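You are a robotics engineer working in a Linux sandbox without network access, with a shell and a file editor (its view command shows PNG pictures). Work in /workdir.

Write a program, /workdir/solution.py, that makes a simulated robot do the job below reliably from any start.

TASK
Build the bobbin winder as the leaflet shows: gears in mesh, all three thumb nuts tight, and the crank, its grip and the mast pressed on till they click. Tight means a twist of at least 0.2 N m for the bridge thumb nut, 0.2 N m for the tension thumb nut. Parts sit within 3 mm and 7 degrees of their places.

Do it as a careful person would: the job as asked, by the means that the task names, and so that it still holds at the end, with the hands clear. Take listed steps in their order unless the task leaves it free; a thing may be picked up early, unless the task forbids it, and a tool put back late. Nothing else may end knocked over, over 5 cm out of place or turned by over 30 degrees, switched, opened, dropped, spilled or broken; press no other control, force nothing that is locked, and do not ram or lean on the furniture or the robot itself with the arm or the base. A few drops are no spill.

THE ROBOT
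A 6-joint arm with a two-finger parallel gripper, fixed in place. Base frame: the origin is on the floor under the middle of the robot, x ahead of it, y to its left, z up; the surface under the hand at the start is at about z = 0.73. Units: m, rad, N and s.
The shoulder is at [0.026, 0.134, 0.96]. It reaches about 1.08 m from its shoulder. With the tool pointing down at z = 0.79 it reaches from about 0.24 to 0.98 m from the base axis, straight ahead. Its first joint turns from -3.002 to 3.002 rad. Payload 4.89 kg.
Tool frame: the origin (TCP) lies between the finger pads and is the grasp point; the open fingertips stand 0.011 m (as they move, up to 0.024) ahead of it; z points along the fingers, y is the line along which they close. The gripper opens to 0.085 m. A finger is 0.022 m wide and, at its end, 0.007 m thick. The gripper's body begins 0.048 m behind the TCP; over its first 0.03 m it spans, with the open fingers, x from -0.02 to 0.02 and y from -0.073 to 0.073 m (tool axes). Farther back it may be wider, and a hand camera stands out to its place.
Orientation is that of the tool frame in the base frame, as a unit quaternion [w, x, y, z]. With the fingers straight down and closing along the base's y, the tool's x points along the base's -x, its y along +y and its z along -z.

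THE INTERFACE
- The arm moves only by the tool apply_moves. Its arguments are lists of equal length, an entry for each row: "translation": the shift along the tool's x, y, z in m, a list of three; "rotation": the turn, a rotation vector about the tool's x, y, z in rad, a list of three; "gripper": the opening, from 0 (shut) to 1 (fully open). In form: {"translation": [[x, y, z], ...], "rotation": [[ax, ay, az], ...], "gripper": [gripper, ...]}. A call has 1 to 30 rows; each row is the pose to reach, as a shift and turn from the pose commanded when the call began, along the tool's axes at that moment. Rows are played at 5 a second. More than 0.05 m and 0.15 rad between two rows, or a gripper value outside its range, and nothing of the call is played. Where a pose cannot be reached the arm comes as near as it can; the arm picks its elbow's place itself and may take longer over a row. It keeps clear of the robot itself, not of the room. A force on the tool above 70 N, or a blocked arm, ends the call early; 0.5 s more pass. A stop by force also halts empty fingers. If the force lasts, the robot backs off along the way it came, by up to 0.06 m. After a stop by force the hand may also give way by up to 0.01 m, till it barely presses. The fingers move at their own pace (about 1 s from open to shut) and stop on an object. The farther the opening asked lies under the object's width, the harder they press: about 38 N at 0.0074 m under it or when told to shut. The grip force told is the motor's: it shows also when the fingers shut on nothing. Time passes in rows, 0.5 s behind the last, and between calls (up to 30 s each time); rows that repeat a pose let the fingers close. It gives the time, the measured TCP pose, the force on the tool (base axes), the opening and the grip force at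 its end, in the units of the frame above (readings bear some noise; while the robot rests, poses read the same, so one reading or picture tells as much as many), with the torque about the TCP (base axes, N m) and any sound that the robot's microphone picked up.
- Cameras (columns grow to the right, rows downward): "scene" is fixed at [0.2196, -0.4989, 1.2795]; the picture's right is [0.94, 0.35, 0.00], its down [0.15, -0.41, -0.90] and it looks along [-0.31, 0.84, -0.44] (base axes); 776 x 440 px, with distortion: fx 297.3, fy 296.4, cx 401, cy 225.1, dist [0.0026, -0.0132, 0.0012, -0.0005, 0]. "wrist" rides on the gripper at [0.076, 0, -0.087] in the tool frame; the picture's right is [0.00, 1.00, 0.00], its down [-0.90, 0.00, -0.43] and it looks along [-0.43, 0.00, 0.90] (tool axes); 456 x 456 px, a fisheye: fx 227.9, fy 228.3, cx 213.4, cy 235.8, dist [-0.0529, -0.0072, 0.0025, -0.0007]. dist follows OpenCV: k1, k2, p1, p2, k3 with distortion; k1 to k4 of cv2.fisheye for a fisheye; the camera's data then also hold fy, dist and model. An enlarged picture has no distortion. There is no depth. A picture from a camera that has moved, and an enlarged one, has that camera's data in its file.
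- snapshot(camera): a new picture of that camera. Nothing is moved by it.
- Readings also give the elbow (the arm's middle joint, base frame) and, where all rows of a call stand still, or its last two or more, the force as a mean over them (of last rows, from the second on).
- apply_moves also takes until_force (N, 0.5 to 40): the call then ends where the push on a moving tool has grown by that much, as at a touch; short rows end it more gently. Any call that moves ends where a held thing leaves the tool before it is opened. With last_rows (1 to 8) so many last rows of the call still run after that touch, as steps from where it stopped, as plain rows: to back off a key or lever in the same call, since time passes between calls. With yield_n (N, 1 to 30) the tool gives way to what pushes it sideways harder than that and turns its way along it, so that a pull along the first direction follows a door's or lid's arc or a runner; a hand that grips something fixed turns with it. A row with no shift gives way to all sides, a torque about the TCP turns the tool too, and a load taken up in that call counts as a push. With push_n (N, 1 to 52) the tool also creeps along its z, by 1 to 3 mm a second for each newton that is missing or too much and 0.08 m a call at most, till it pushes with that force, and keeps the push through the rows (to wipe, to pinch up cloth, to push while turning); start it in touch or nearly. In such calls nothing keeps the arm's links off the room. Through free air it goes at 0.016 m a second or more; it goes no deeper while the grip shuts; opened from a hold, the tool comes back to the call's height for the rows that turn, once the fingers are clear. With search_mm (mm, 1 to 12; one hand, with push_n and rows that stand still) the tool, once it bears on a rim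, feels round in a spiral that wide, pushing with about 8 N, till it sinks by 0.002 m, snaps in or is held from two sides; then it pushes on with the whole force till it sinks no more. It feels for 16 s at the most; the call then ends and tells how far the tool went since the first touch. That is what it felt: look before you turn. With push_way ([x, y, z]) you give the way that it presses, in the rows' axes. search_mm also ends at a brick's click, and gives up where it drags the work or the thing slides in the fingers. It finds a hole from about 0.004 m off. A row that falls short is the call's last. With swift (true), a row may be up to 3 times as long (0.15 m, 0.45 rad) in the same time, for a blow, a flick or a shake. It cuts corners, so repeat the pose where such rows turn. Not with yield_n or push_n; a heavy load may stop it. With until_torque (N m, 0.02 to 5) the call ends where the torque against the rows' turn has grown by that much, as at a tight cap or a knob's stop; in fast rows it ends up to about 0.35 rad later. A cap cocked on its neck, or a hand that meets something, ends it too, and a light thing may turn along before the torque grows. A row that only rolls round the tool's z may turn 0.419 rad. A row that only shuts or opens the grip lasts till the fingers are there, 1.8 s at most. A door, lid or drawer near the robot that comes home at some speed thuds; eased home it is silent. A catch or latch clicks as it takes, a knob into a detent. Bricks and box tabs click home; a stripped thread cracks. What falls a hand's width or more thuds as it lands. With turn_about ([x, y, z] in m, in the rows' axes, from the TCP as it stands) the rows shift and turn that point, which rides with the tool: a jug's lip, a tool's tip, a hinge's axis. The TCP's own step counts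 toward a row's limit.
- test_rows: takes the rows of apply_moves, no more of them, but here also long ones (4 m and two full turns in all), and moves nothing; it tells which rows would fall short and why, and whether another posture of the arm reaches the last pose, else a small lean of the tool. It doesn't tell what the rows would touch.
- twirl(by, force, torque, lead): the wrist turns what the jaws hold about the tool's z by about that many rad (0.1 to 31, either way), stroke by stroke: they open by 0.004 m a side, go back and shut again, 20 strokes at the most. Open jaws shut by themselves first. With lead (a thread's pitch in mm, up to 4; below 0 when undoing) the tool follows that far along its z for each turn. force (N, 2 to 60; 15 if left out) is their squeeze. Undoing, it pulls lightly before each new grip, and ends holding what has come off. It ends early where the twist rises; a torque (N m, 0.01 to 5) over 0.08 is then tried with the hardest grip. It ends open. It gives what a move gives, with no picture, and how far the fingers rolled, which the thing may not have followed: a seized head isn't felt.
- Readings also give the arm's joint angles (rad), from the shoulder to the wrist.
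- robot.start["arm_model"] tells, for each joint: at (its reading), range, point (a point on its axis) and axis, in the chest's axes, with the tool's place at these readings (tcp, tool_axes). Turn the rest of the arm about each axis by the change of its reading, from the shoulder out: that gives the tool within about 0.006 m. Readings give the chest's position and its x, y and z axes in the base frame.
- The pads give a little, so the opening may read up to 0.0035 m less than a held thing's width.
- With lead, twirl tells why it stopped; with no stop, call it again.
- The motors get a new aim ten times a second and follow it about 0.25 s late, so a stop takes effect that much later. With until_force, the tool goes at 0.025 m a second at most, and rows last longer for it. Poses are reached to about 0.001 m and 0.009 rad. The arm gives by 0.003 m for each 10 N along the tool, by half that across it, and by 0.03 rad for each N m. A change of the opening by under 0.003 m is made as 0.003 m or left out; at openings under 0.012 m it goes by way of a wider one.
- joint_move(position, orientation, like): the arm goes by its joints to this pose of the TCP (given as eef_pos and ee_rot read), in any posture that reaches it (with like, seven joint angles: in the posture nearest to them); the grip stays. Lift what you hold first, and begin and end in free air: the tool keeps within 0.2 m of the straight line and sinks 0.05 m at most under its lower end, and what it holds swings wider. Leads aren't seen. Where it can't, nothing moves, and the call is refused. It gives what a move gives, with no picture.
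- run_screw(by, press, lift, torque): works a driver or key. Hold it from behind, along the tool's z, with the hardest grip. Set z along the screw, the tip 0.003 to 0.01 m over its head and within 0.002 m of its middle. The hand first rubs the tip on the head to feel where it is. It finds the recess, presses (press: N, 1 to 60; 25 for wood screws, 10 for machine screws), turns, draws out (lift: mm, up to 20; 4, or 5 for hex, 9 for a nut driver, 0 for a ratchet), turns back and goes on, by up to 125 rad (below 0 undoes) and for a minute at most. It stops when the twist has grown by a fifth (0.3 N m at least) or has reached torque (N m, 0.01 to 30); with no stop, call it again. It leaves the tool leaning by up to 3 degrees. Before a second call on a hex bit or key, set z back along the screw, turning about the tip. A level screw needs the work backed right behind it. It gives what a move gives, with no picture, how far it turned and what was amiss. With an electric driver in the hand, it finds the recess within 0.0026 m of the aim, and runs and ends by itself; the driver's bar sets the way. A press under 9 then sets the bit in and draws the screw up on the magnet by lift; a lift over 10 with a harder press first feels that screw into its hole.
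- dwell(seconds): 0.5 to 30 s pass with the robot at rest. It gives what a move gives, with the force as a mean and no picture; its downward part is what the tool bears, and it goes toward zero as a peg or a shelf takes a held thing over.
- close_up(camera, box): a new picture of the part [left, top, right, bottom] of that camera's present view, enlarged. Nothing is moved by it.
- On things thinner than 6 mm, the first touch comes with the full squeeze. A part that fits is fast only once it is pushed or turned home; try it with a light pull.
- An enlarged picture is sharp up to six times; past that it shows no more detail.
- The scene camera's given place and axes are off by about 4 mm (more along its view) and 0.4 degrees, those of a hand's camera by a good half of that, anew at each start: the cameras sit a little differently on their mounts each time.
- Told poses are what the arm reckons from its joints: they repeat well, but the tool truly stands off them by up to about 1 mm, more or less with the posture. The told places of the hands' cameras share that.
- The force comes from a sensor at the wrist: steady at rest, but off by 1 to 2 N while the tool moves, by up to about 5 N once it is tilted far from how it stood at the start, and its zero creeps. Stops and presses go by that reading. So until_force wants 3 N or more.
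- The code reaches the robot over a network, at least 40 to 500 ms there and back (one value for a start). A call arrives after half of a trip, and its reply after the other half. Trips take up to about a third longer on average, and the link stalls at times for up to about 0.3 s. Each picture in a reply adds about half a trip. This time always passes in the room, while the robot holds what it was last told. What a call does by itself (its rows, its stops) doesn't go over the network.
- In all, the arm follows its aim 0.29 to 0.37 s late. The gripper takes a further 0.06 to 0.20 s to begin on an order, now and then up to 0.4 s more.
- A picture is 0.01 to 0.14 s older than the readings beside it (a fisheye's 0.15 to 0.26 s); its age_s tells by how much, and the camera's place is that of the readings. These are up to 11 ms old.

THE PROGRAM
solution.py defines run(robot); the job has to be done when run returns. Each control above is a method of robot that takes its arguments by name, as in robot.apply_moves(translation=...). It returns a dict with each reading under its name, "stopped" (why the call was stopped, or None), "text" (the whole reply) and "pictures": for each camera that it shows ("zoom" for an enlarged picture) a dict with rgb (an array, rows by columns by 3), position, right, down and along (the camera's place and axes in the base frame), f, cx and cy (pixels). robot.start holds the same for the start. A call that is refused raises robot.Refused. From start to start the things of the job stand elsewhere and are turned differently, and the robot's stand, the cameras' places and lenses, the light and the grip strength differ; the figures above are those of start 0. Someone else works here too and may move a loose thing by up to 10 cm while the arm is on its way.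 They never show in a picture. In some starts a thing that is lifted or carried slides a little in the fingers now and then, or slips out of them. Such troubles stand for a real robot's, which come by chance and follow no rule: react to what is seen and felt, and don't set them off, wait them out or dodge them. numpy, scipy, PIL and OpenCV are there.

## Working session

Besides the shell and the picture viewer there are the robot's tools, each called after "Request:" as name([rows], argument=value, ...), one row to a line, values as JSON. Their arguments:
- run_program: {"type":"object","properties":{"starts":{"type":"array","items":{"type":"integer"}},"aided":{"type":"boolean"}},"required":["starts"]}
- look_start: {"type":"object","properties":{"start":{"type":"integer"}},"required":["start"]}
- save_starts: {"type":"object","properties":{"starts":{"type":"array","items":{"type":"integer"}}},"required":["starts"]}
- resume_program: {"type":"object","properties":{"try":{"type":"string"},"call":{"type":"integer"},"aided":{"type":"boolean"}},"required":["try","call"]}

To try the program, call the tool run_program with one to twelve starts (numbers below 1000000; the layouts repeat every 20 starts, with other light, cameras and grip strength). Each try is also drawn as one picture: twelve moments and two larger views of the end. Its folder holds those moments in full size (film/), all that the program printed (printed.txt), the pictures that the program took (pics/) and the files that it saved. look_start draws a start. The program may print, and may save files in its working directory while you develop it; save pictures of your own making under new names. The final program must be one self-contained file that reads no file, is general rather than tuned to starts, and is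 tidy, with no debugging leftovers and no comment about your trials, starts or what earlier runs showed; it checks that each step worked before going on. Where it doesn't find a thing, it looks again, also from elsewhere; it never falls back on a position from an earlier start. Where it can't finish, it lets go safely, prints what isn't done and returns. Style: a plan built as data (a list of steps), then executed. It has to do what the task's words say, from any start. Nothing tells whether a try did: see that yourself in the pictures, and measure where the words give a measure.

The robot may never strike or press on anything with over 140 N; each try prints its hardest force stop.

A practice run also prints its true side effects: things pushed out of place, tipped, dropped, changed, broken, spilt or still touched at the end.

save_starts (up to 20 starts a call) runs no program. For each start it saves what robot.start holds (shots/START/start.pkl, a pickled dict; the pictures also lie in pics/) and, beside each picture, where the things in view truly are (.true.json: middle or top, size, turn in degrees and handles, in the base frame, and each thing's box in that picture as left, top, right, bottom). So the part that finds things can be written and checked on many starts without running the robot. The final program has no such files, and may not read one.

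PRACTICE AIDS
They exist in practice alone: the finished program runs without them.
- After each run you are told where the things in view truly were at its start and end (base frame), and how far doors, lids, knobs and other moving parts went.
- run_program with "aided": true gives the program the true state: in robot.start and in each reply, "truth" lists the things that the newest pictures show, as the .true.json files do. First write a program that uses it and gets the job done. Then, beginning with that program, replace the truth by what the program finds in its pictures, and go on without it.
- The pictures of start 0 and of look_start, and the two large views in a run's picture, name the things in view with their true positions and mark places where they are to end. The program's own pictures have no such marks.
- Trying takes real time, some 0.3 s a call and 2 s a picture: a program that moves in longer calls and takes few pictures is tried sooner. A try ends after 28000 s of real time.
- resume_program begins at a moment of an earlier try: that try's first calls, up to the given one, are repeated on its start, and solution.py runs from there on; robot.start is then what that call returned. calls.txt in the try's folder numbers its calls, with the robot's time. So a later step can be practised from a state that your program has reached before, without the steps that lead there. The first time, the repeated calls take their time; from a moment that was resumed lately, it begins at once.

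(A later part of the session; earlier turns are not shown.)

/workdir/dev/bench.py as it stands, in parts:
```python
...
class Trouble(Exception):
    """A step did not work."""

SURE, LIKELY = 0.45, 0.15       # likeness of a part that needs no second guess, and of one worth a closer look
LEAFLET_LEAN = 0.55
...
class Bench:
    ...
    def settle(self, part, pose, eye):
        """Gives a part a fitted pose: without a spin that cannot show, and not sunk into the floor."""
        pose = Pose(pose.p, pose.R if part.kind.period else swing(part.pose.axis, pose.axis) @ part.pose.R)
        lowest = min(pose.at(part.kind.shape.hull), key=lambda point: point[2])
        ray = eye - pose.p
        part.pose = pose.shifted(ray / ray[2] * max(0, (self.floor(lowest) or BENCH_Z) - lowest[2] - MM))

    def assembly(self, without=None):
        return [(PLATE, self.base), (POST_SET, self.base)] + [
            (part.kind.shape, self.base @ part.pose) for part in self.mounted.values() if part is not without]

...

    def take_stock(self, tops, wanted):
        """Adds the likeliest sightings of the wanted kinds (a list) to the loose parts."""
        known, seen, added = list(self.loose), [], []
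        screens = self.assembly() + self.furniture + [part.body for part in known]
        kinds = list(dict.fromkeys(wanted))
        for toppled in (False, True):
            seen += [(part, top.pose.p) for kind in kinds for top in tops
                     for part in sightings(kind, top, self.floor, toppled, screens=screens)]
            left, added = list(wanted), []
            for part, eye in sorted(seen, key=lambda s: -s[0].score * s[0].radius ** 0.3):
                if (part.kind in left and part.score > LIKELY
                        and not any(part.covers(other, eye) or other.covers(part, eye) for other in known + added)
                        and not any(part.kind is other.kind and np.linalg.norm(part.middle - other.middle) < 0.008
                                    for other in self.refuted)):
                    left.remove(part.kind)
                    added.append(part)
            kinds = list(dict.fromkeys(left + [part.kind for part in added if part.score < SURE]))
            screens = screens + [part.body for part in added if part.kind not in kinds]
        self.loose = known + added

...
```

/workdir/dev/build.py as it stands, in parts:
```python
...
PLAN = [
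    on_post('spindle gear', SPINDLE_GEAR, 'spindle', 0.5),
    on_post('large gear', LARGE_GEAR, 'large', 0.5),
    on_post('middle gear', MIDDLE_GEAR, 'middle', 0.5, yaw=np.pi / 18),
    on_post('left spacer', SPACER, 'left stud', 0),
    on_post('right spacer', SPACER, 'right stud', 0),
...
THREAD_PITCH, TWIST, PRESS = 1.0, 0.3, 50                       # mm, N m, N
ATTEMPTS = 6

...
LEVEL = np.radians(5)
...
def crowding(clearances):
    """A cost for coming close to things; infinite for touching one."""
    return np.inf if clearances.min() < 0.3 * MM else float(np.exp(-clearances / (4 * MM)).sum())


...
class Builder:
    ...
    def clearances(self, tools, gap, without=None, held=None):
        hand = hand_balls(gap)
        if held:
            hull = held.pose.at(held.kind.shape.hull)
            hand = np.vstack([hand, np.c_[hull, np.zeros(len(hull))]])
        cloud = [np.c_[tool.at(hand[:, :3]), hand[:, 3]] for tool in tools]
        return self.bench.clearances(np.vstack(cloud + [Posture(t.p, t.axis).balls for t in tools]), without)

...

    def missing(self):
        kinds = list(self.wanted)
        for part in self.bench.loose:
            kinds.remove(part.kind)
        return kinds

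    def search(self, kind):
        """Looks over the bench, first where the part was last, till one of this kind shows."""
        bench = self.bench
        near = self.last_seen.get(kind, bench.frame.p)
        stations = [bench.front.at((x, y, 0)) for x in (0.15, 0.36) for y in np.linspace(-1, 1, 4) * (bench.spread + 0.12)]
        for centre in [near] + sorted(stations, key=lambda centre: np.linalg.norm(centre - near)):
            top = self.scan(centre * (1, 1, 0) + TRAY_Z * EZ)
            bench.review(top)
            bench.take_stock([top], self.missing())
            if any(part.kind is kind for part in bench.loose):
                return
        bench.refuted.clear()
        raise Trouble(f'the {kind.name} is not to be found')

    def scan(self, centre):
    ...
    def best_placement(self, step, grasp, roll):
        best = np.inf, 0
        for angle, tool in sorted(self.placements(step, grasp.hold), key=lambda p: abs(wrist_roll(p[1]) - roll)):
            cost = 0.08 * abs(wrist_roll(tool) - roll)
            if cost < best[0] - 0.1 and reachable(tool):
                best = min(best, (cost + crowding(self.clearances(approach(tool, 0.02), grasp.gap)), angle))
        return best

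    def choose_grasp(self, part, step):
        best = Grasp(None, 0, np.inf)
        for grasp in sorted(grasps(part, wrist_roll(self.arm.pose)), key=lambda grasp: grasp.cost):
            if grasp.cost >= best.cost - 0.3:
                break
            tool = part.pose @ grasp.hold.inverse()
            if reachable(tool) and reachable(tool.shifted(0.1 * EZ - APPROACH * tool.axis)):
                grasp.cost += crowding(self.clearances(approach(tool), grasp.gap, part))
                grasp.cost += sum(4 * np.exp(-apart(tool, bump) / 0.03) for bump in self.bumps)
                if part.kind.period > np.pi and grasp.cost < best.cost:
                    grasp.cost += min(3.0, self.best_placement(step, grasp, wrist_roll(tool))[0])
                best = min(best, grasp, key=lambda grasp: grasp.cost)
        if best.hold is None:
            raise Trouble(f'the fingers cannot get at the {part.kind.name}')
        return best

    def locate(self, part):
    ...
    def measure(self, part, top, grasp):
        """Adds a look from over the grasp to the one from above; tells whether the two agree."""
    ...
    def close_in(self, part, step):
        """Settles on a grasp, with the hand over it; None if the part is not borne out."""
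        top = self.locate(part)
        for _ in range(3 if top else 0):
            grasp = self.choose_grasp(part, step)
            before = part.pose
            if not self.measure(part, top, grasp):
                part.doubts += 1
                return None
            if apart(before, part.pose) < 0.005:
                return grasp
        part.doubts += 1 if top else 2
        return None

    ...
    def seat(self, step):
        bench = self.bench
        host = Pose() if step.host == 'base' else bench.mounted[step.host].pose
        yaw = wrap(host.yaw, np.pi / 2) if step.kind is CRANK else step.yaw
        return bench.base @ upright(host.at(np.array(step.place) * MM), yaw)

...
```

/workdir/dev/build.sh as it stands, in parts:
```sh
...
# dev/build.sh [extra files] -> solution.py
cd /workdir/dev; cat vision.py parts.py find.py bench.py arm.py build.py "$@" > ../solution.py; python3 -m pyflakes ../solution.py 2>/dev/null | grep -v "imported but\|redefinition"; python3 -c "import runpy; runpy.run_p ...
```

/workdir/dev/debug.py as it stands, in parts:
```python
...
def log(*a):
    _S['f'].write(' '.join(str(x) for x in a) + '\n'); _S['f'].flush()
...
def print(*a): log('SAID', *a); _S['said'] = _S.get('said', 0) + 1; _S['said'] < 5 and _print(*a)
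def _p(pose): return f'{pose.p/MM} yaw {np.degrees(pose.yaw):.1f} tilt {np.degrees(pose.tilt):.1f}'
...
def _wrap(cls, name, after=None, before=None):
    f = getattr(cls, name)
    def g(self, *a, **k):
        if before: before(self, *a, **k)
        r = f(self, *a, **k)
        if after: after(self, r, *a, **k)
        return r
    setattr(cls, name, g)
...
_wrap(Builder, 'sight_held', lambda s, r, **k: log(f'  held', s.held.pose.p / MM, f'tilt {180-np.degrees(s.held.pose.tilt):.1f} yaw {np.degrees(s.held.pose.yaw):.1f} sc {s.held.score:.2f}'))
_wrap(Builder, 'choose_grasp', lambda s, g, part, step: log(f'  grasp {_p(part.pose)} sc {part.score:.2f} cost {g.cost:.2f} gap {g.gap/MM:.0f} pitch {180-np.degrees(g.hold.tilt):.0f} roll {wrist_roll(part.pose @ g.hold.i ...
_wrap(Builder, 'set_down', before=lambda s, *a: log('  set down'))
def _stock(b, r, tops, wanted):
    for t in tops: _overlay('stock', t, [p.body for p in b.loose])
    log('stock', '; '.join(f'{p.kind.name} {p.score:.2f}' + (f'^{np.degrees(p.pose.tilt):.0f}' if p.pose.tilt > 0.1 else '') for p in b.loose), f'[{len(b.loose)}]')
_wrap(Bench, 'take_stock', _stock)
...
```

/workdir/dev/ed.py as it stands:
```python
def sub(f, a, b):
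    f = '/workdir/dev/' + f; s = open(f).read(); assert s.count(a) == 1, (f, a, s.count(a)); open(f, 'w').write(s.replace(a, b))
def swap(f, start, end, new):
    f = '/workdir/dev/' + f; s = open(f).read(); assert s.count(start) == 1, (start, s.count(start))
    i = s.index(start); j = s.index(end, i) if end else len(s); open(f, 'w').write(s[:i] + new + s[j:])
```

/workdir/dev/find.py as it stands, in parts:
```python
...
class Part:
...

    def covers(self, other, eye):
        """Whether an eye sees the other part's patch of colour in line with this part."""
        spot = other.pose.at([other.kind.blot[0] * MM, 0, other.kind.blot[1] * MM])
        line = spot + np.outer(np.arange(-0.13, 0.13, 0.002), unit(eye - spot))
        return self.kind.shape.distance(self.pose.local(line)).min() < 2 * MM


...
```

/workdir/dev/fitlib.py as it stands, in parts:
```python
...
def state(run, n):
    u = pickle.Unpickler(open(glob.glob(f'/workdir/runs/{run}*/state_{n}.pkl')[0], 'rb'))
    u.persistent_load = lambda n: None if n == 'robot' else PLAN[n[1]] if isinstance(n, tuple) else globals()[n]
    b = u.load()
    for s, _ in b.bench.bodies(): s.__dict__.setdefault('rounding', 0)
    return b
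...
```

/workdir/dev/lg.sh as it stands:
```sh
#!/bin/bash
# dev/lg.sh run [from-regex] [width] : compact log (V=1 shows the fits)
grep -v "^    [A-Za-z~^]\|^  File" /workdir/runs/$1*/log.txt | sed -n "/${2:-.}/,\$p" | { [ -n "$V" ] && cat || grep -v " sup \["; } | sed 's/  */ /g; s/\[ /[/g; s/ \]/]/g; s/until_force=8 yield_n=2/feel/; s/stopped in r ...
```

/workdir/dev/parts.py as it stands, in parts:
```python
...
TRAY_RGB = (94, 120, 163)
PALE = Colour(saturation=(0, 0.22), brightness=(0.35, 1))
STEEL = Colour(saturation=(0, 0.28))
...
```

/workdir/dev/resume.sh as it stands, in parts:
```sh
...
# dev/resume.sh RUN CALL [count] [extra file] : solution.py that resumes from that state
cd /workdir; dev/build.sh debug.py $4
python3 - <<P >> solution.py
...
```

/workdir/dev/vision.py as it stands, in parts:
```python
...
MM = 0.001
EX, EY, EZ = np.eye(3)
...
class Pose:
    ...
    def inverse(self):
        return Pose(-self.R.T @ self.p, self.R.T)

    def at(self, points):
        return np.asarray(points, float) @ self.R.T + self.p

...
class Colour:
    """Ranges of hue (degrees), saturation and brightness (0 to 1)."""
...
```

View /workdir/tmp/a.png

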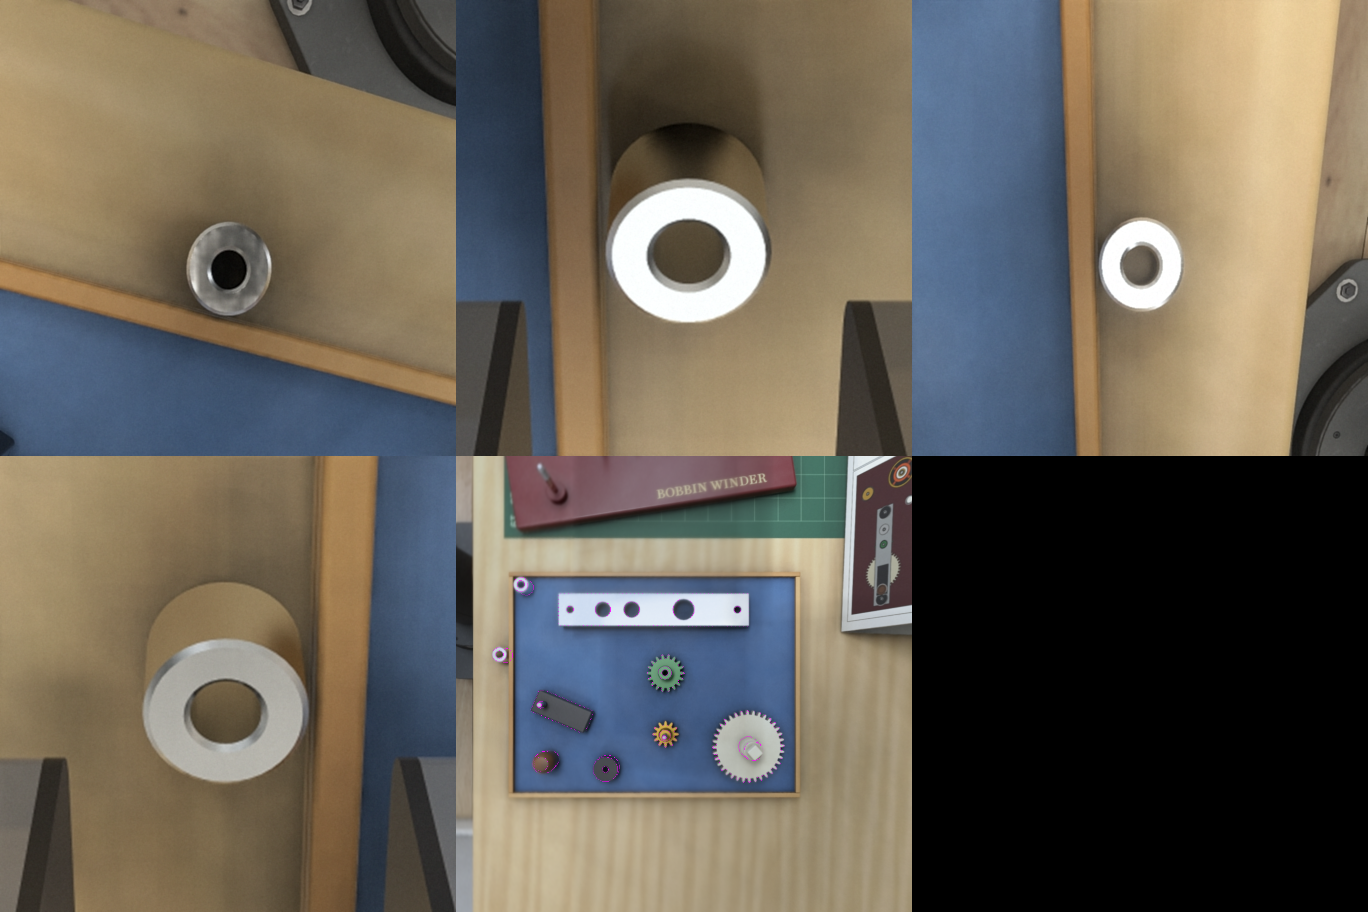

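```bash
cd /workdir; cat > tmp/e.py <<'E'
exec(open('/workdir/dev/ed.py').read())
sub('parts.py', "PALE = Colour(saturation=(0, 0.22), brightness=(0.35, 1))", "PALE = Colour(saturation=(0, 0.22), brightness=(0.18, 1))")
sub('build.py', "    return np.inf if clearances.min() < 0.3 * MM else float(np.exp(-clearances / (4 * MM)).sum())",
 "    if clearances.min() < 0.3 * MM:\n        return np.inf\n    return float((np.exp(-clearances / (4 * MM)) + 2 * np.exp(-clearances / MM)).sum())")
sub('build.py', "ATTEMPTS = 6", "ATTEMPTS = 8")
sub('bench.py', "SURE, LIKELY = 0.45, 0.15       # likeness of a part that needs no second guess, and of one worth a closer look",
 "SURE, FAIR, LIKELY = 0.45, 0.3, 0.15    # likeness that needs no second guess, that ends a search, that is worth a look")
swap('bench.py', "    def take_stock(self, tops, wanted):", "        screens = self.assembly() + self.furniture + [part.body for part in known]", '''    def take_stock(self, tops, kit):
        """Finds the likeliest loose parts for a list of kinds; a doubtful sighting gives way to a better one."""
        known, added, wanted = [part for part in self.loose if part.score > FAIR], [], list(kit)
        seen = [(part, part.middle + EZ) for part in self.loose if part not in known]
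        for part in known:
            wanted.remove(part.kind)
''')
sub('bench.py', '''                        and not any(part.kind is other.kind and np.linalg.norm(part.middle - other.middle) < 0.008
                                    for other in self.refuted)):''', '''                        and (part.score > SURE or not any(part.is_at(other) for other in self.refuted))):''')
sub('find.py', "    def covers(self, other, eye):", '''    def is_at(self, other):
        return self.kind is other.kind and np.linalg.norm(self.middle - other.middle) < 0.008

    def covers(self, other, eye):''')
swap('build.py', "    def missing(self):", "    def search(self, kind):", "")
sub('build.py', '''            bench.take_stock([top], self.missing())
            if any(part.kind is kind for part in bench.loose):
                return
        bench.refuted.clear()
        raise Trouble(f'the {kind.name} is not to be found')
''', '''            bench.take_stock([top], self.wanted)
            if any(part.kind is kind and part.score > FAIR for part in bench.loose):
                return
        if not any(part.kind is kind for part in bench.loose):
            bench.refuted.clear()
            raise Trouble(f'the {kind.name} is not to be found')
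''')
sub('build.py', '''        if best.hold is None:
            raise Trouble(f'the fingers cannot get at the {part.kind.name}')
        return best
''', '''        return best if best.hold else None
''')
sub('build.py', '''            if not self.measure(part, top, grasp):
                part.doubts += 1
''', '''            if grasp is None or not self.measure(part, top, grasp):
                part.doubts += 1
''')
sub('build.py', '''        """Settles on a grasp, with the hand over it; None if the part is not borne out."""''', '''        """Settles on a grasp, with the hand over it; None if the part is not borne out or cannot be got at."""''')
sub('debug.py', "lambda s, g, part, step: log(f'  grasp {_p(part.pose)}", "lambda s, g, part, step: log(f'  NO GRASP {_p(part.pose)}') if g is None else log(f'  grasp {_p(part.pose)}")
sub('debug.py', "_wrap(Builder, 'set_down',", "_wrap(Builder, 'locate', lambda s, r, part: r or log(f'  NOT LOCATED {_p(part.pose)}'))\n_wrap(Builder, 'set_down',")
sub('debug.py', "log('stock', '; '.join(f'{p.kind.name} {p.score:.2f}' + (f'^{np.degrees(p.pose.tilt):.0f}' if p.pose.tilt > 0.1 else '') for p in b.loose), f'[{len(b.loose)}]')",
 "log(f'stock [{len(b.loose)}/{len(wanted)}]', '; '.join(f'{p.kind.name} {p.score:.2f}' + (f'^{np.degrees(p.pose.tilt):.0f}' if p.pose.tilt > 0.1 else '') for p in b.loose if p.score < 0.45 or p.pose.tilt > 0.1))")
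E
python3 tmp/e.py; dev/build.sh debug.py; cat dev/mock.py | head -30
cat > dev/dry.py <<'E'
"""dry run of the planning for every step, from a surveyed state"""
exec(open('/workdir/dev/fitlib.py').read())
import time
def dry(run):
    n = min(int(f.split('_')[-1][:-4]) for f in glob.glob(f'/workdir/runs/{run}*/state_*.pkl'))
    b = state(run, n); out = []
    for step in PLAN:
        parts = [p for p in b.bench.loose if p.kind is step.kind]
        if parts:
            part = max(parts, key=lambda p: p.score); t = time.time()
            b.bench.settle(part, part.pose, part.pose.p + 0.2 * EZ)
            g = b.choose_grasp(part, step); b.bench.loose.remove(part)
            if g is None: out.append(f'{step.name}:NONE')
            else:
                square = part.pose.tilt < LEVEL and g.hold.tilt > np.pi - LEVEL
                c, a = b.best_placement(step, g, 0) if square else (0, 0)
                if g.cost > 2.5 or c > 2.5 or not square: out.append(f'{step.name}:{g.cost:.1f}/{c:.1f}/p{180 - np.degrees(g.hold.tilt):.0f}/{time.time()-t:.0f}s')
        else: out.append(f'{step.name}:missing')
        b.bench.mounted[step.name] = Part(step.kind, b.bench.base.inverse() @ b.seat(step))
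    print(run, '  '.join(out), flush=True)
for run in sys.argv[1:]: dry(run)
E
(python3 dev/dry.py 023_start27 023_start28 023_start29 023_start30 & python3 dev/dry.py 023_start31 023_start32 023_start33 023_start34; wait)
```

```text
# kinematic stand-in for catching plain programming errors
import pickle, json, sys, runpy, numpy as np, os
from scipy.spatial.transform import Rotation as Rot
class Robot:
    class Refused(Exception): pass
    def __init__(s, k=0):
        s.start = pickle.load(open(f'/workdir/shots/{k}/start.pkl','rb'))
        s.start['truth'] = json.load(open(f'/workdir/shots/{k}/pics/000_scene.true.json'))['things']
        s.p = np.array(s.start['eef_pos']); s.R = np.diag([-1.,1,-1]); s.g = 0.085
    def rep(s):
        q = Rot.from_matrix(s.R).as_quat()
        return dict(s.start, eef_pos=list(s.p), ee_rot=[q[3],*q[:3]], finger_gap=s.g, pictures={})
    def apply_moves(s, translation, rotation, gripper, **k):
        assert len(translation) <= 30
        t = np.vstack([[0,0,0], translation]); assert np.linalg.norm(np.diff(t,axis=0),axis=1).max() <= 0.05
        r = Rot.from_rotvec(np.vstack([[0,0,0], rotation])); assert (r[:-1].inv()*r[1:]).magnitude().max() <= 0.42
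        s.p = s.p + s.R@translation[-1]; s.R = s.R@Rot.from_rotvec(rotation[-1]).as_matrix(); s.g = gripper[-1]*0.085
        return s.rep()
    def dwell(s, **k): return s.rep()
    twirl = dwell
    def close_up(s, camera, box):
        M = s.R@np.array([[0,1,0],[-.903,0,-.431],[-.431,0,.903]]).T
        return dict(pictures=dict(zoom=dict(rgb=np.random.randint(0,255,(456,456,3)).astype('u1'), position=s.p+s.R@[.076,0,-.0875], right=M[:,0], down=M[:,1], along=M[:,2], f=300., cx=228, cy=228)))
os.chdir('/workdir/tmp')
runpy.run_path('/workdir/solution.py')['run'](Robot())
023_start31 crank grip:4.2/0.0/p60/1s
023_start27 left spacer:0.8/0.0/p0/0s  right spacer:0.7/0.0/p0/0s  spring:2.4/0.0/p12/6s  tension thumb nut:2.6/0.0/p36/2s
023_start28 right thumb nut:2.1/0.0/p0/1s  crank grip:3.4/0.0/p60/0s
023_start32 left spacer:2.9/0.5/p0/11s
023_start33 crank:1.0/0.0/p0/0s  crank grip:3.3/0.0/p60/0s
023_start29 crank grip:2.8/0.0/p48/0s
023_start34 crank grip:3.3/0.0/p60/0s  thread cone:1.6/0.0/p24/0s
023_start30 spring:2.3/0.0/p12/6s  thread cone:1.3/0.0/p12/0s
```

Request:
run_program(starts=[35,36,37,38,39,43,48,52])

```text
start 35: the program ran to its end; ended at 1787 s after 1457 calls; force stops 0; side effects: none; picture: runs/024_start35/film.png
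truly, at the start (base frame, m): winder base middle [0.45, 0.461, 0.765], turned -23.0 degrees; large gear middle [0.708, 0.256, 0.762], turned -48.0 degrees; middle gear middle [0.629, 0.215, 0.748], turned -48.0 degrees; spindle gear middle [0.608, 0.122, 0.755], turned 0.0 degrees; bridge spacer middle [0.472, 0.236, 0.737], turned 140.0 degrees; bridge spacer middle [0.497, 0.088, 0.737], turned 96.0 degrees; gear bridge middle [0.576, 0.256, 0.748], turned 42.0 degrees; bare steel bobbin middle [0.201, 0.643, 0.743], turned -120.0 degrees; tension disc middle [0.161, 0.592, 0.747], turned -45.0 degrees; tension disc middle [0.211, 0.541, 0.747], turned -45.0 degrees; tension felt middle [0.11, 0.643, 0.747], turned -45.0 degrees; tension spring middle [0.202, 0.725, 0.744], turned 167.0 degrees; cone holder middle [0.069, 0.578, 0.753], turned -50.0 degrees; small thread cone middle [0.29, 0.817, 0.769], turned 47.0 degrees; bridge thumb nut middle [0.749, 0.183, 0.744], turned 84.0 degrees; bridge thumb nut middle [0.114, 0.506, 0.744], turned 67.0 degrees
truly, at the end (base frame, m): winder base middle [0.449, 0.461, 0.765], turned -23.0 degrees; large gear middle [0.516, 0.433, 0.772], turned -20.0 degrees; middle gear middle [0.466, 0.454, 0.758], turned -50.0 degrees; spindle gear middle [0.438, 0.466, 0.765], turned 104.0 degrees; gear bridge middle [0.487, 0.446, 0.763], turned -23.0 degrees; bare steel bobbin middle [0.201, 0.643, 0.743], turned -120.0 degrees; tension disc middle [0.161, 0.592, 0.747], turned -45.0 degrees; tension disc middle [0.211, 0.541, 0.747], turned -45.0 degrees; tension felt middle [0.11, 0.643, 0.747], turned -45.0 degrees; tension spring middle [0.202, 0.725, 0.744], turned 167.0 degrees; cone holder middle [0.069, 0.578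, 0.753], turned -50.0 degrees; small thread cone middle [0.29, 0.817, 0.769], turned 47.0 degrees; bridge thumb nut middle [0.407, 0.479, 0.773], turned 70.0 degrees; winder crank middle [0.533, 0.426, 0.8], turned -23.0 degrees; crank grip middle [0.551, 0.419, 0.815], turned 129.0 degrees; tension thumb nut middle [0.214, 0.601, 0.744], turned 126.0 degrees
crank grip: row 1 steps farther than a row can; nothing moved
crank grip: the crank grip is not to be found
crank grip: the crank grip is not to be found
crank grip: the crank grip is not to be found

start 36: the program ran to its end; ended at 1230 s after 421 calls; force stops 0; side effects: none; picture: runs/024_start36/film.png
truly, at the start (base frame, m): winder base middle [0.428, 0.43, 0.765], turned 79.0 degrees; large gear middle [0.73, 0.299, 0.762], turned -45.0 degrees; middle gear middle [0.654, 0.254, 0.748], turned -45.0 degrees; spindle gear middle [0.694, 0.173, 0.755], turned 64.0 degrees; bridge spacer middle [0.58, 0.346, 0.737], turned -67.0 degrees; bridge spacer middle [0.53, 0.129, 0.737], turned -154.0 degrees; gear bridge middle [0.599, 0.292, 0.748], turned 45.0 degrees; bare steel bobbin middle [0.185, 0.73, 0.743], turned -80.0 degrees; tension disc middle [0.204, 0.621, 0.747], turned -33.0 degrees; tension disc middle [0.264, 0.582, 0.747], turned -33.0 degrees; tension felt middle [0.143, 0.66, 0.747], turned -33.0 degrees; tension spring middle [0.312, 0.672, 0.744], turned 81.0 degrees; cone holder middle [0.257, 0.686, 0.753], turned 145.0 degrees; small thread cone middle [0.333, 0.848, 0.769], turned -115.0 degrees; bridge thumb nut middle [0.784, 0.233, 0.744], turned 83.0 degrees; bridge thumb nut middle [0.162, 0.594, 0.744], turned 70.0 degrees
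truly, at the end (base frame, m): winder base middle [0.428, 0.43, 0.765], turned 78.0 degrees; large gear middle [0.442, 0.501, 0.772], turned -13.0 degrees; middle gear middle [0.431, 0.447, 0.758], turned -80.0 degrees; spindle gear middle [0.425, 0.418, 0.765], turned 105.0 degrees; gear bridge middle [0.436, 0.47, 0.763], turned 79.0 degrees; bare steel bobbin middle [0.426, 0.418, 0.774], turned -130.0 degrees; tension disc middle [0.447, 0.324, 0.767], turned -70.0 degrees; tension disc middle [0.447, 0.324, 0.762], turned -62.0 degrees; tension felt middle [0.447, 0.324, 0.758], turned -85.0 degrees; tension spring middle [0.447, 0.324, 0.776], turned 41.0 degrees; cone holder middle [0.374, 0.327, 0.762], turned 110.0 degrees; small thread cone middle [0.374, 0.328, 0.789], turned -114.0 degrees; bridge thumb nut middle [0.453, 0.555, 0.773], turned 136.0 degrees; bridge thumb nut middle [0.418, 0.385, 0.773], turned 53.0 degrees; winder crank middle [0.446, 0.519, 0.8], turned 77.0 degrees; crank grip middle [0.45, 0.538, 0.813], turned -4.0 degrees
The bobbin winder is built.

start 37: the program ran to its end; ended at 1914 s after 1613 calls; force stops 0; side effects: none; picture: runs/024_start37/film.png
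truly, at the start (base frame, m): winder base middle [0.488, 0.428, 0.765], turned 118.0 degrees; large gear middle [0.754, 0.216, 0.762], turned 128.0 degrees; middle gear middle [0.653, 0.161, 0.748], turned -128.0 degrees; spindle gear middle [0.699, 0.138, 0.755], turned -45.0 degrees; bridge spacer middle [0.441, 0.153, 0.737], turned 25.0 degrees; bridge spacer middle [0.518, 0.124, 0.744], turned 1.0 degrees; gear bridge middle [0.599, 0.221, 0.748], turned 45.0 degrees; bare steel bobbin middle [0.104, 0.525, 0.743], turned 165.0 degrees; tension disc middle [0.181, 0.565, 0.747], turned -49.0 degrees; tension disc middle [0.228, 0.511, 0.747], turned -49.0 degrees; tension felt middle [0.134, 0.619, 0.747], turned -49.0 degrees; tension spring middle [0.138, 0.574, 0.744], turned 130.0 degrees; cone holder middle [0.172, 0.47, 0.753], turned -152.0 degrees; small thread cone middle [0.26, 0.729, 0.776], turned -80.0 degrees; bridge thumb nut middle [0.67, 0.052, 0.744], turned 140.0 degrees; bridge thumb nut middle [0.248, 0.613, 0.744], turned -83.0 degrees
truly, at the end (base frame, m): winder base middle [0.488, 0.428, 0.765], turned 118.0 degrees; large gear middle [0.453, 0.492, 0.772], turned 116.0 degrees; middle gear middle [0.479, 0.444, 0.758], turned -60.0 degrees; spindle gear middle [0.493, 0.417, 0.765], turned -4.0 degrees; gear bridge middle [0.468, 0.464, 0.763], turned 118.0 degrees; bare steel bobbin middle [0.104, 0.525, 0.743], turned 165.0 degrees; tension disc middle [0.181, 0.565, 0.747], turned -49.0 degrees; tension disc middle [0.228, 0.511, 0.747], turned -49.0 degrees; tension felt middle [0.134, 0.619, 0.747], turned -49.0 degrees; tension spring middle [0.138, 0.574, 0.744], turned 130.0 degrees; cone holder middle [0.172, 0.47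, 0.753], turned -152.0 degrees; small thread cone middle [0.26, 0.729, 0.776], turned -80.0 degrees; bridge thumb nut middle [0.427, 0.541, 0.773], turned 163.0 degrees; bridge thumb nut middle [0.509, 0.387, 0.773], turned 170.0 degrees; winder crank middle [0.445, 0.509, 0.8], turned 116.0 degrees; crank grip middle [0.437, 0.526, 0.813], turned 57.0 degrees
crank: row 1 steps farther than a row can; nothing moved
crank: the fingers did not close on the crank
crank: the crank does not go over its post
crank grip: the crank grip is not down in its place

start 38: the program ran to its end; ended at 2771 s after 1106 calls; force stops 0; side effects: none; picture: runs/024_start38/film.png
truly, at the start (base frame, m): winder base middle [0.371, 0.453, 0.765], turned 63.0 degrees; large gear middle [0.676, 0.274, 0.762], turned -37.0 degrees; middle gear middle [0.442, 0.229, 0.741], turned 64.0 degrees; spindle gear middle [0.709, 0.203, 0.755], turned -179.0 degrees; bridge spacer middle [0.575, 0.11, 0.744], turned -147.0 degrees; bridge spacer middle [0.483, 0.14, 0.744], turned 122.0 degrees; gear bridge middle [0.547, 0.249, 0.748], turned 53.0 degrees; bare steel bobbin middle [0.185, 0.796, 0.736], turned -34.0 degrees; tension disc middle [0.161, 0.592, 0.747], turned -45.0 degrees; tension disc middle [0.211, 0.541, 0.747], turned -45.0 degrees; tension felt middle [0.11, 0.643, 0.747], turned -45.0 degrees; tension spring middle [0.205, 0.652, 0.744], turned 158.0 degrees; cone holder middle [0.08, 0.595, 0.753], turned -135.0 degrees; small thread cone middle [0.286, 0.792, 0.769], turned -27.0 degrees; bridge thumb nut middle [0.597, 0.051, 0.744], turned -140.0 degrees; bridge thumb nut middle [0.151, 0.488, 0.744], turned 101.0 degrees
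truly, at the end (base frame, m): winder base middle [0.366, 0.453, 0.765], turned 62.0 degrees; large gear middle [0.4, 0.516, 0.772], turned -29.0 degrees; middle gear middle [0.375, 0.468, 0.758], turned 63.0 degrees; spindle gear middle [0.361, 0.442, 0.765], turned -148.0 degrees; bridge spacer middle [0.344, 0.411, 0.753], turned 130.0 degrees; gear bridge middle [0.386, 0.489, 0.763], turned 62.0 degrees; bare steel bobbin middle [0.185, 0.796, 0.736], turned -34.0 degrees; tension disc middle [0.355, 0.345, 0.767], turned -78.0 degrees; tension spring middle [0.354, 0.345, 0.776], turned 131.0 degrees; cone holder middle [0.08, 0.595, 0.753], turned -135.0 degrees; small thread cone middle [0.286, 0.792, 0.769], turned -27.0 degrees; bridge thumb nut middle [0.426, 0.566, 0.773], turned -110.0 degrees; bridge thumb nut middle [0.344, 0.412, 0.773], turned 78.0 degrees; winder crank middle [0.409, 0.533, 0.8], turned 61.0 degrees; crank grip middle [0.419, 0.55, 0.813], turned -119.0 degrees; tension thumb nut middle [0.278, 0.63, 0.744], turned -175.0 degrees
left thumb nut: the base has been moved
tension thumb nut: the brass thumb nut cannot be taken up
tension thumb nut: the brass thumb nut cannot be taken up
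tension thumb nut: the brass thumb nut cannot be taken up

start 39: the program ran to its end; ended at 2572 s after 1216 calls; force stops 0; side effects: none; picture: runs/024_start39/film.png
truly, at the start (base frame, m): winder base middle [0.496, 0.555, 0.765], turned 25.0 degrees; large gear middle [0.83, 0.362, 0.762], turned 110.0 degrees; middle gear middle [0.724, 0.33, 0.748], turned -46.0 degrees; spindle gear middle [0.716, 0.23, 0.755], turned 161.0 degrees; bridge spacer middle [0.596, 0.191, 0.737], turned -62.0 degrees; bridge spacer middle [0.677, 0.315, 0.744], turned 22.0 degrees; gear bridge middle [0.669, 0.369, 0.748], turned 44.0 degrees; bare steel bobbin middle [0.238, 0.622, 0.743], turned -53.0 degrees; tension disc middle [0.267, 0.698, 0.747], turned -45.0 degrees; tension disc middle [0.317, 0.647, 0.747], turned -45.0 degrees; tension felt middle [0.216, 0.749, 0.747], turned -45.0 degrees; tension spring middle [0.337, 0.697, 0.744], turned 98.0 degrees; cone holder middle [0.272, 0.788, 0.753], turned -45.0 degrees; small thread cone middle [0.433, 0.859, 0.769], turned 34.0 degrees; bridge thumb nut middle [0.822, 0.262, 0.744], turned 48.0 degrees; bridge thumb nut middle [0.277, 0.896, 0.737], turned -67.0 degrees
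truly, at the end (base frame, m): winder base middle [0.496, 0.555, 0.765], turned 25.0 degrees; large gear middle [0.561, 0.585, 0.772], turned 116.0 degrees; middle gear middle [0.512, 0.562, 0.758], turned 65.0 degrees; spindle gear middle [0.485, 0.55, 0.765], turned -157.0 degrees; gear bridge middle [0.533, 0.572, 0.763], turned 25.0 degrees; bare steel bobbin middle [0.486, 0.55, 0.774], turned -76.0 degrees; tension disc middle [0.422, 0.476, 0.767], turned -66.0 degrees; tension disc middle [0.422, 0.476, 0.762], turned -68.0 degrees; tension felt middle [0.422, 0.476, 0.758], turned -68.0 degrees; tension spring middle [0.422, 0.476, 0.776], turned 78.0 degrees; cone holder middle [0.381, 0.536, 0.762], turned -34.0 degrees; small thread cone middle [0.381, 0.537, 0.789], turned 43.0 degrees; bridge thumb nut middle [0.454, 0.535, 0.773], turned 14.0 degrees; bridge thumb nut middle [0.612, 0.609, 0.773], turned 20.0 degrees; winder crank middle [0.578, 0.593, 0.8], turned 26.0 degrees; crank grip middle [0.596, 0.602, 0.813], turned 79.0 degrees
right thumb nut: the black thumb nut cannot be taken up
right thumb nut: the black thumb nut cannot be taken up
The bobbin winder is built.

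start 43: the program ran to its end; ended at 1298 s after 420 calls; force stops 0; side effects: none; picture: runs/024_start43/film.png
truly, at the start (base frame, m): winder base middle [0.376, 0.397, 0.765], turned 145.0 degrees; large gear middle [0.705, 0.238, 0.762], turned -63.0 degrees; middle gear middle [0.606, 0.215, 0.748], turned -42.0 degrees; spindle gear middle [0.654, 0.172, 0.755], turned -42.0 degrees; bridge spacer middle [0.558, 0.175, 0.744], turned -42.0 degrees; bridge spacer middle [0.6, 0.138, 0.744], turned -42.0 degrees; gear bridge middle [0.549, 0.25, 0.748], turned 48.0 degrees; bare steel bobbin middle [0.03, 0.594, 0.743], turned -115.0 degrees; tension disc middle [0.161, 0.592, 0.747], turned -45.0 degrees; tension disc middle [0.211, 0.541, 0.747], turned -45.0 degrees; tension felt middle [0.11, 0.643, 0.747], turned -45.0 degrees; tension spring middle [0.186, 0.786, 0.737], turned 91.0 degrees; cone holder middle [0.196, 0.651, 0.753], turned -94.0 degrees; small thread cone middle [0.325, 0.752, 0.769], turned -1.0 degrees; bridge thumb nut middle [0.602, 0.067, 0.744], turned 75.0 degrees; bridge thumb nut middle [0.113, 0.556, 0.744], turned 112.0 degrees
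truly, at the end (base frame, m): winder base middle [0.375, 0.397, 0.765], turned 145.0 degrees; large gear middle [0.316, 0.438, 0.772], turned -36.0 degrees; middle gear middle [0.361, 0.407, 0.758], turned -29.0 degrees; spindle gear middle [0.385, 0.389, 0.765], turned 17.0 degrees; gear bridge middle [0.342, 0.42, 0.763], turned 145.0 degrees; bare steel bobbin middle [0.386, 0.389, 0.774], turned 148.0 degrees; tension disc middle [0.48, 0.372, 0.767], turned -81.0 degrees; tension disc middle [0.48, 0.373, 0.762], turned -78.0 degrees; tension felt middle [0.481, 0.373, 0.758], turned -125.0 degrees; tension spring middle [0.48, 0.373, 0.776], turned 46.0 degrees; cone holder middle [0.449, 0.307, 0.762], turned -132.0 degrees; small thread cone middle [0.45, 0.307, 0.789], turned -35.0 degrees; bridge thumb nut middle [0.27, 0.47, 0.773], turned 108.0 degrees; bridge thumb nut middle [0.413, 0.37, 0.773], turned 100.0 degrees; winder crank middle [0.301, 0.449, 0.8], turned 144.0 degrees; crank grip middle [0.285, 0.46, 0.813], turned 56.0 degrees
The bobbin winder is built.

start 48: the program ran to its end; ended at 1312 s after 440 calls; force stops 0; side effects: none; picture: runs/024_start48/film.png
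truly, at the start (base frame, m): winder base middle [0.542, 0.369, 0.765], turned -118.0 degrees; large gear middle [0.858, 0.247, 0.762], turned -72.0 degrees; middle gear middle [0.765, 0.225, 0.748], turned -49.0 degrees; spindle gear middle [0.837, 0.138, 0.755], turned -106.0 degrees; bridge spacer middle [0.585, 0.149, 0.737], turned 25.0 degrees; bridge spacer middle [0.753, 0.175, 0.744], turned 49.0 degrees; gear bridge middle [0.713, 0.266, 0.748], turned 41.0 degrees; bare steel bobbin middle [0.18, 0.595, 0.743], turned 164.0 degrees; tension disc middle [0.302, 0.592, 0.747], turned -45.0 degrees; tension disc middle [0.353, 0.541, 0.747], turned -45.0 degrees; tension felt middle [0.251, 0.643, 0.747], turned -45.0 degrees; tension spring middle [0.346, 0.762, 0.744], turned -90.0 degrees; cone holder middle [0.308, 0.682, 0.753], turned -45.0 degrees; small thread cone middle [0.536, 0.725, 0.769], turned 44.0 degrees; bridge thumb nut middle [0.785, 0.109, 0.744], turned -49.0 degrees; bridge thumb nut middle [0.187, 0.54, 0.74], turned -154.0 degrees
truly, at the end (base frame, m): winder base middle [0.542, 0.369, 0.765], turned -118.0 degrees; large gear middle [0.508, 0.305, 0.772], turned -27.0 degrees; middle gear middle [0.533, 0.353, 0.758], turned -97.0 degrees; spindle gear middle [0.547, 0.379, 0.765], turned -88.0 degrees; gear bridge middle [0.523, 0.333, 0.763], turned -118.0 degrees; bare steel bobbin middle [0.548, 0.38, 0.774], turned 138.0 degrees; tension disc middle [0.553, 0.476, 0.767], turned -71.0 degrees; tension disc middle [0.553, 0.476, 0.762], turned -60.0 degrees; tension felt middle [0.552, 0.476, 0.758], turned -66.0 degrees; cone holder middle [0.622, 0.454, 0.762], turned -78.0 degrees; small thread cone middle [0.623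, 0.454, 0.789], turned 31.0 degrees; bridge thumb nut middle [0.563, 0.41, 0.773], turned 1.0 degrees; bridge thumb nut middle [0.483, 0.256, 0.773], turned 147.0 degrees; winder crank middle [0.5, 0.288, 0.8], turned -117.0 degrees; crank grip middle [0.492, 0.27, 0.813], turned 3.0 degrees; tension thumb nut middle [0.553, 0.476, 0.791], turned -156.0 degrees
The bobbin winder is built.

start 52: the program ran to its end; ended at 813 s after 544 calls; force stops 0; side effects: none; picture: runs/024_start52/film.png
truly, at the start (base frame, m): winder base middle [0.363, 0.376, 0.765], turned 54.0 degrees; large gear middle [0.664, 0.226, 0.762], turned 176.0 degrees; middle gear middle [0.548, 0.218, 0.748], turned -45.0 degrees; spindle gear middle [0.593, 0.173, 0.755], turned -45.0 degrees; bridge spacer middle [0.41, 0.108, 0.737], turned 127.0 degrees; bridge spacer middle [0.377, 0.177, 0.744], turned -170.0 degrees; gear bridge middle [0.493, 0.257, 0.748], turned 45.0 degrees; bare steel bobbin middle [0.042, 0.544, 0.743], turned -45.0 degrees; tension disc middle [0.09, 0.592, 0.747], turned -45.0 degrees; tension disc middle [0.141, 0.541, 0.747], turned -45.0 degrees; tension felt middle [0.039, 0.643, 0.747], turned -45.0 degrees; tension spring middle [0.199, 0.604, 0.744], turned 128.0 degrees; cone holder middle [0.095, 0.682, 0.753], turned -45.0 degrees; small thread cone middle [0.222, 0.78, 0.769], turned 95.0 degrees; bridge thumb nut middle [0.575, 0.104, 0.744], turned -45.0 degrees; bridge thumb nut middle [0.141, 0.613, 0.744], turned -32.0 degrees
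truly, at the end (base frame, m): winder base middle [0.363, 0.376, 0.765], turned 54.0 degrees; large gear middle [0.405, 0.434, 0.772], turned -126.0 degrees; middle gear middle [0.374, 0.39, 0.758], turned -107.0 degrees; spindle gear middle [0.356, 0.366, 0.765], turned -6.0 degrees; bridge spacer middle [0.336, 0.338, 0.753], turned 147.0 degrees; bridge spacer middle [0.438, 0.479, 0.753], turned -160.0 degrees; gear bridge middle [0.442, 0.33, 0.733], turned 53.0 degrees; bare steel bobbin middle [0.042, 0.544, 0.743], turned -45.0 degrees; tension disc middle [0.09, 0.592, 0.747], turned -45.0 degrees; tension disc middle [0.141, 0.541, 0.747], turned -45.0 degrees; tension felt middle [0.039, 0.643, 0.747], turned -45.0 degrees; tension spring middle [0.199, 0.604, 0.744], turned 128.0 degrees; cone holder middle [0.095, 0.682, 0.753], turned -45.0 degrees; small thread cone middle [0.222, 0.78, 0.769], turned 95.0 degrees; bridge thumb nut middle [0.575, 0.104, 0.744], turned -45.0 degrees; bridge thumb nut middle [0.141, 0.613, 0.744], turned -32.0 degrees
bridge: the part slipped out of the fingers
bridge: the bridge cannot be taken up
bridge: the bridge cannot be taken up
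bridge: the bridge cannot be taken up
```

View /workdir/runs/024_start43/film.png

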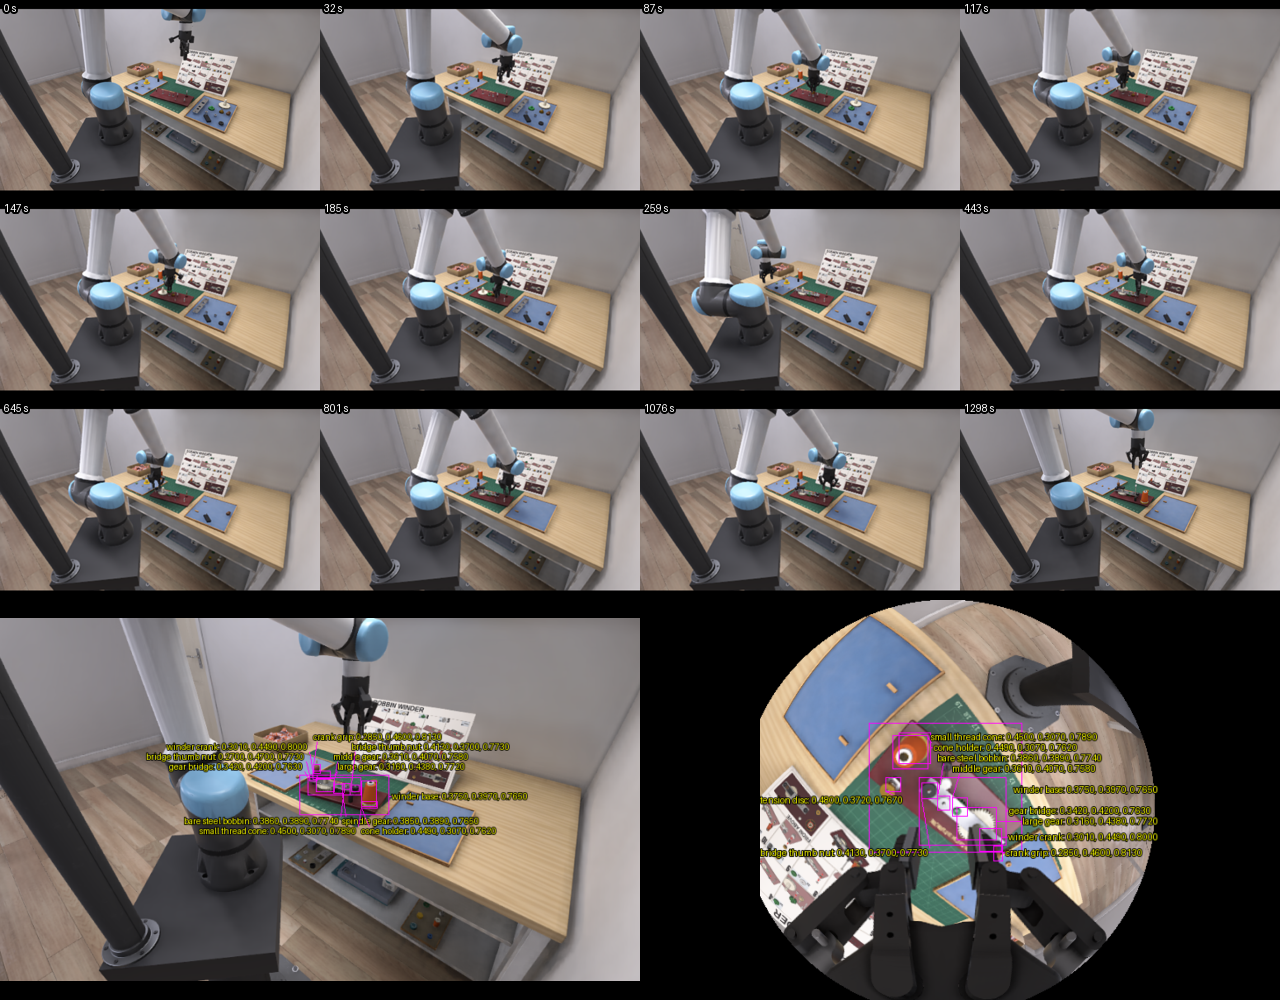

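```bash
cd /workdir; dev/lg.sh 024_start43 "== tension thumb" 170
```

```text
== tension thumb nut #313 t=915.6 real 1047
 grasp [172.59 729.36 737.] yaw 6.4 tilt 0.0 sc 0.52 cost 0.53 gap 36 pitch 0 roll -2.02 [0. 0. 29.47]
 measured True [172.59 729.39 737.] yaw 6.4 tilt 0.0 sc 0.78
 #319 t 929.4 z 766.4 gap 25.9 gf 40.4 F [-0.3 0. 0.7] Tz 0.0 
 held [-0.65 0.22 29.3] tilt 0.2 yaw 131.1 sc 0.62
 held [-0.66 0.26 29.3] tilt 0.2 yaw 134.4 sc 0.58
 #325 feel t 941.6 z 819.3 gap 25.9 gf 39.9 F [0.3 1.3 0.3] Tz 0.0 STOP: touch 
 left 6.50 side [0.28 0.14]
 #326 t 943.1 z 819.3 gap 35.6 gf 0.0 F [0. 1.1 0.3] Tz 0.0 
 height 7.34 yaw 179.7
 #330 twirl  t 1010.2 z 820.6 gap 38.9 gf 0.1 F [0. 1.3 0.1] Tz 0.01 fingers rolled: 16.406|strokes: 6
 #332 twirl  t 1075.5 z 817.4 gap 38.9 gf 0.0 F [-0.1 0.7 -0.2] Tz 0.01 fingers rolled: 15.708|strokes: 6
 #334 twirl  t 1114.4 z 816.0 gap 38.5 gf 0.1 F [0. 1.6 -0.3] Tz 0.01 STOP: TWIST fingers rolled: 5.306|strokes: 4
 #335 t 1115.7 z 816.0 gap 35.3 gf 0.2 F [-0.2 1.5 -0.3] Tz 0.0 
 height 0.90 yaw 179.7
== cone holder #337 t=1117.3 real 1404
 grasp [195.9 651.09 737.] yaw 1.9 tilt 0.0 sc 0.94 cost 0.04 gap 38 pitch 0 roll -1.69 [0. 0. 39.33]
 measured True [195.95 651.08 737.01] yaw 1.9 tilt 0.0 sc 0.83
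 #343 t 1129.8 z 776.9 gap 27.4 gf 40.1 F [-0.2 1.7 0.4] Tz 0.02 
 held [-0.46 0.16 39.84] tilt 0.2 yaw 148.2 sc 0.72
 held [-0.4 0.11 39.85] tilt 0.3 yaw 147.1 sc 0.78
 #349 feel t 1144.8 z 786.0 gap 27.4 gf 40.1 F [0. 1.9 0.4] Tz 0.02 STOP: touch 
 left 0.15 side [0.86 1.1]
 #350 t 1146.5 z 786.0 gap 38.2 gf 0.0 F [-0.2 1.8 0.1] Tz 0.02 
 height -0.23 yaw -177.9
== thread cone #352 t=1148.4 real 1434
 host [-114.29 31.4 0.] yaw -177.9 tilt 0.0
 grasp [325.22 752.31 730.] yaw -1.1 tilt 0.2 sc 0.78 cost 0.03 gap 49 pitch 0 roll -2.11 [0. 0. 72.26]
 measured True [325.18 752.25 730.] yaw -1.1 tilt 0.2 sc 0.74
 #361 t 1165.5 z 802.5 gap 38.2 gf 39.0 F [0.3 1. 1.] Tz 0.01 
 held [0.07 0.07 72.27] tilt 0.1 yaw 121.2 sc 0.54
 held [-0.36 -0.03 72.38] tilt 0.3 yaw 121.2 sc 0.56
 #367 feel t 1181.1 z 822.7 gap 38.2 gf 39.0 F [0. 1.1 1.2] Tz 0.0 STOP: touch 
 left 0.32 side [1.02 1.61]
 #368 t 1182.5 z 822.7 gap 49.0 gf 0.1 F [-0.2 1. 0.6] Tz 0.0 
 height -1.69 yaw -177.7
== bobbin #370 t=1184.4 real 1467
 host [-14.71 0.31 0.5] yaw -59.6 tilt 0.0
 grasp [29.73 593.4 737.] yaw -3.2 tilt 0.0 sc 0.85 cost 2.37 gap 30 pitch 0 roll 2.79 [0. 0. 29.77]
 measured True [29.67 593.49 737.] yaw -3.2 tilt 0.0 sc 0.98
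 #380 t 1212.3 z 766.8 gap 20.2 gf 38.3 F [-0.1 0.3 0.7] Tz 0.01 
 held [0.18 0.23 29.51] tilt 0.3 yaw 63.2 sc 0.71
 held [0.24 0.23 29.51] tilt 0.3 yaw 63.1 sc 0.76
 #386 feel t 1224.4 z 807.0 gap 20.2 gf 38.7 F [0.4 1.4 1.5] Tz 0.01 STOP: touch 
 #387 push_n=5 t 1231.3 z 806.2 gap 20.2 gf 38.6 F [-0.5 0.8 2.8] Tz -0.02 
 #389 push_n=8 t 1239.4 z 803.0 gap 19.4 gf 38.6 F [-2.6 0.1 8.4] Tz -0.02 
 #391 push_n=20 t 1247.9 z 796.1 gap 19.4 gf 38.4 F [-3.6 1.8 18.1] Tz -0.08 
 left -1.41 side [0.45 0.07]
 #393 t 1250.8 z 796.1 gap 31.0 gf 0.0 F [-0.6 1. 0.4] Tz 0.0 
 height -0.03 yaw 120.0
== thread mast #395 t=1252.5 real 1638
 grasp [298.62 673.24 737.] yaw -7.7 tilt 0.2 sc 0.71 cost 0.04 gap 22 pitch 0 roll 1.32 [0. 0. 132.49]
 measured True [299.2 673.62 736.99] yaw -7.7 tilt 0.1 sc 0.78
 #401 t 1264.7 z 869.4 gap 11.2 gf 39.7 F [-0.8 1.4 1.1] Tz 0.01 
 held [0.19 0.72 132.33] tilt 0.5 yaw -32.5 sc 0.60
 held [0.13 0.57 132.33] tilt 0.4 yaw -31.9 sc 0.54
 #407 feel t 1276.8 z 879.7 gap 11.2 gf 39.6 F [-0.4 1. 2.2] Tz 0.01 STOP: touch 
 left 1.37 side [-0.31 0.12]
 #408 t 1278.5 z 879.7 gap 22.0 gf 0.1 F [-0.2 1.1 0.5] Tz 0.0 
 height -0.48 yaw 165.0
 #412 t 1283.4 z 900.6 gap 0.0 gf 32.2 F [-0.1 0.9 0.] Tz 0.01 
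 #413 until_force=4 t 1285.9 z 893.2 gap 0.0 gf 31.9 F [-0.3 1.1 1.1] Tz -0.01 STOP: touch 
 #414 push_n=50 t 1288.7 z 891.8 gap 0.0 gf 30.1 F [-7.3 -1.9 50.5] Tz -0.03 heard: snap
 #417 t 1293.5 z 909.7 gap 32.0 gf 0.1 F [0.2 0.5 -0.3] Tz -0.02 
 height -1.48 yaw 165.0
SAID The bobbin winder is built.
end real 1702
```

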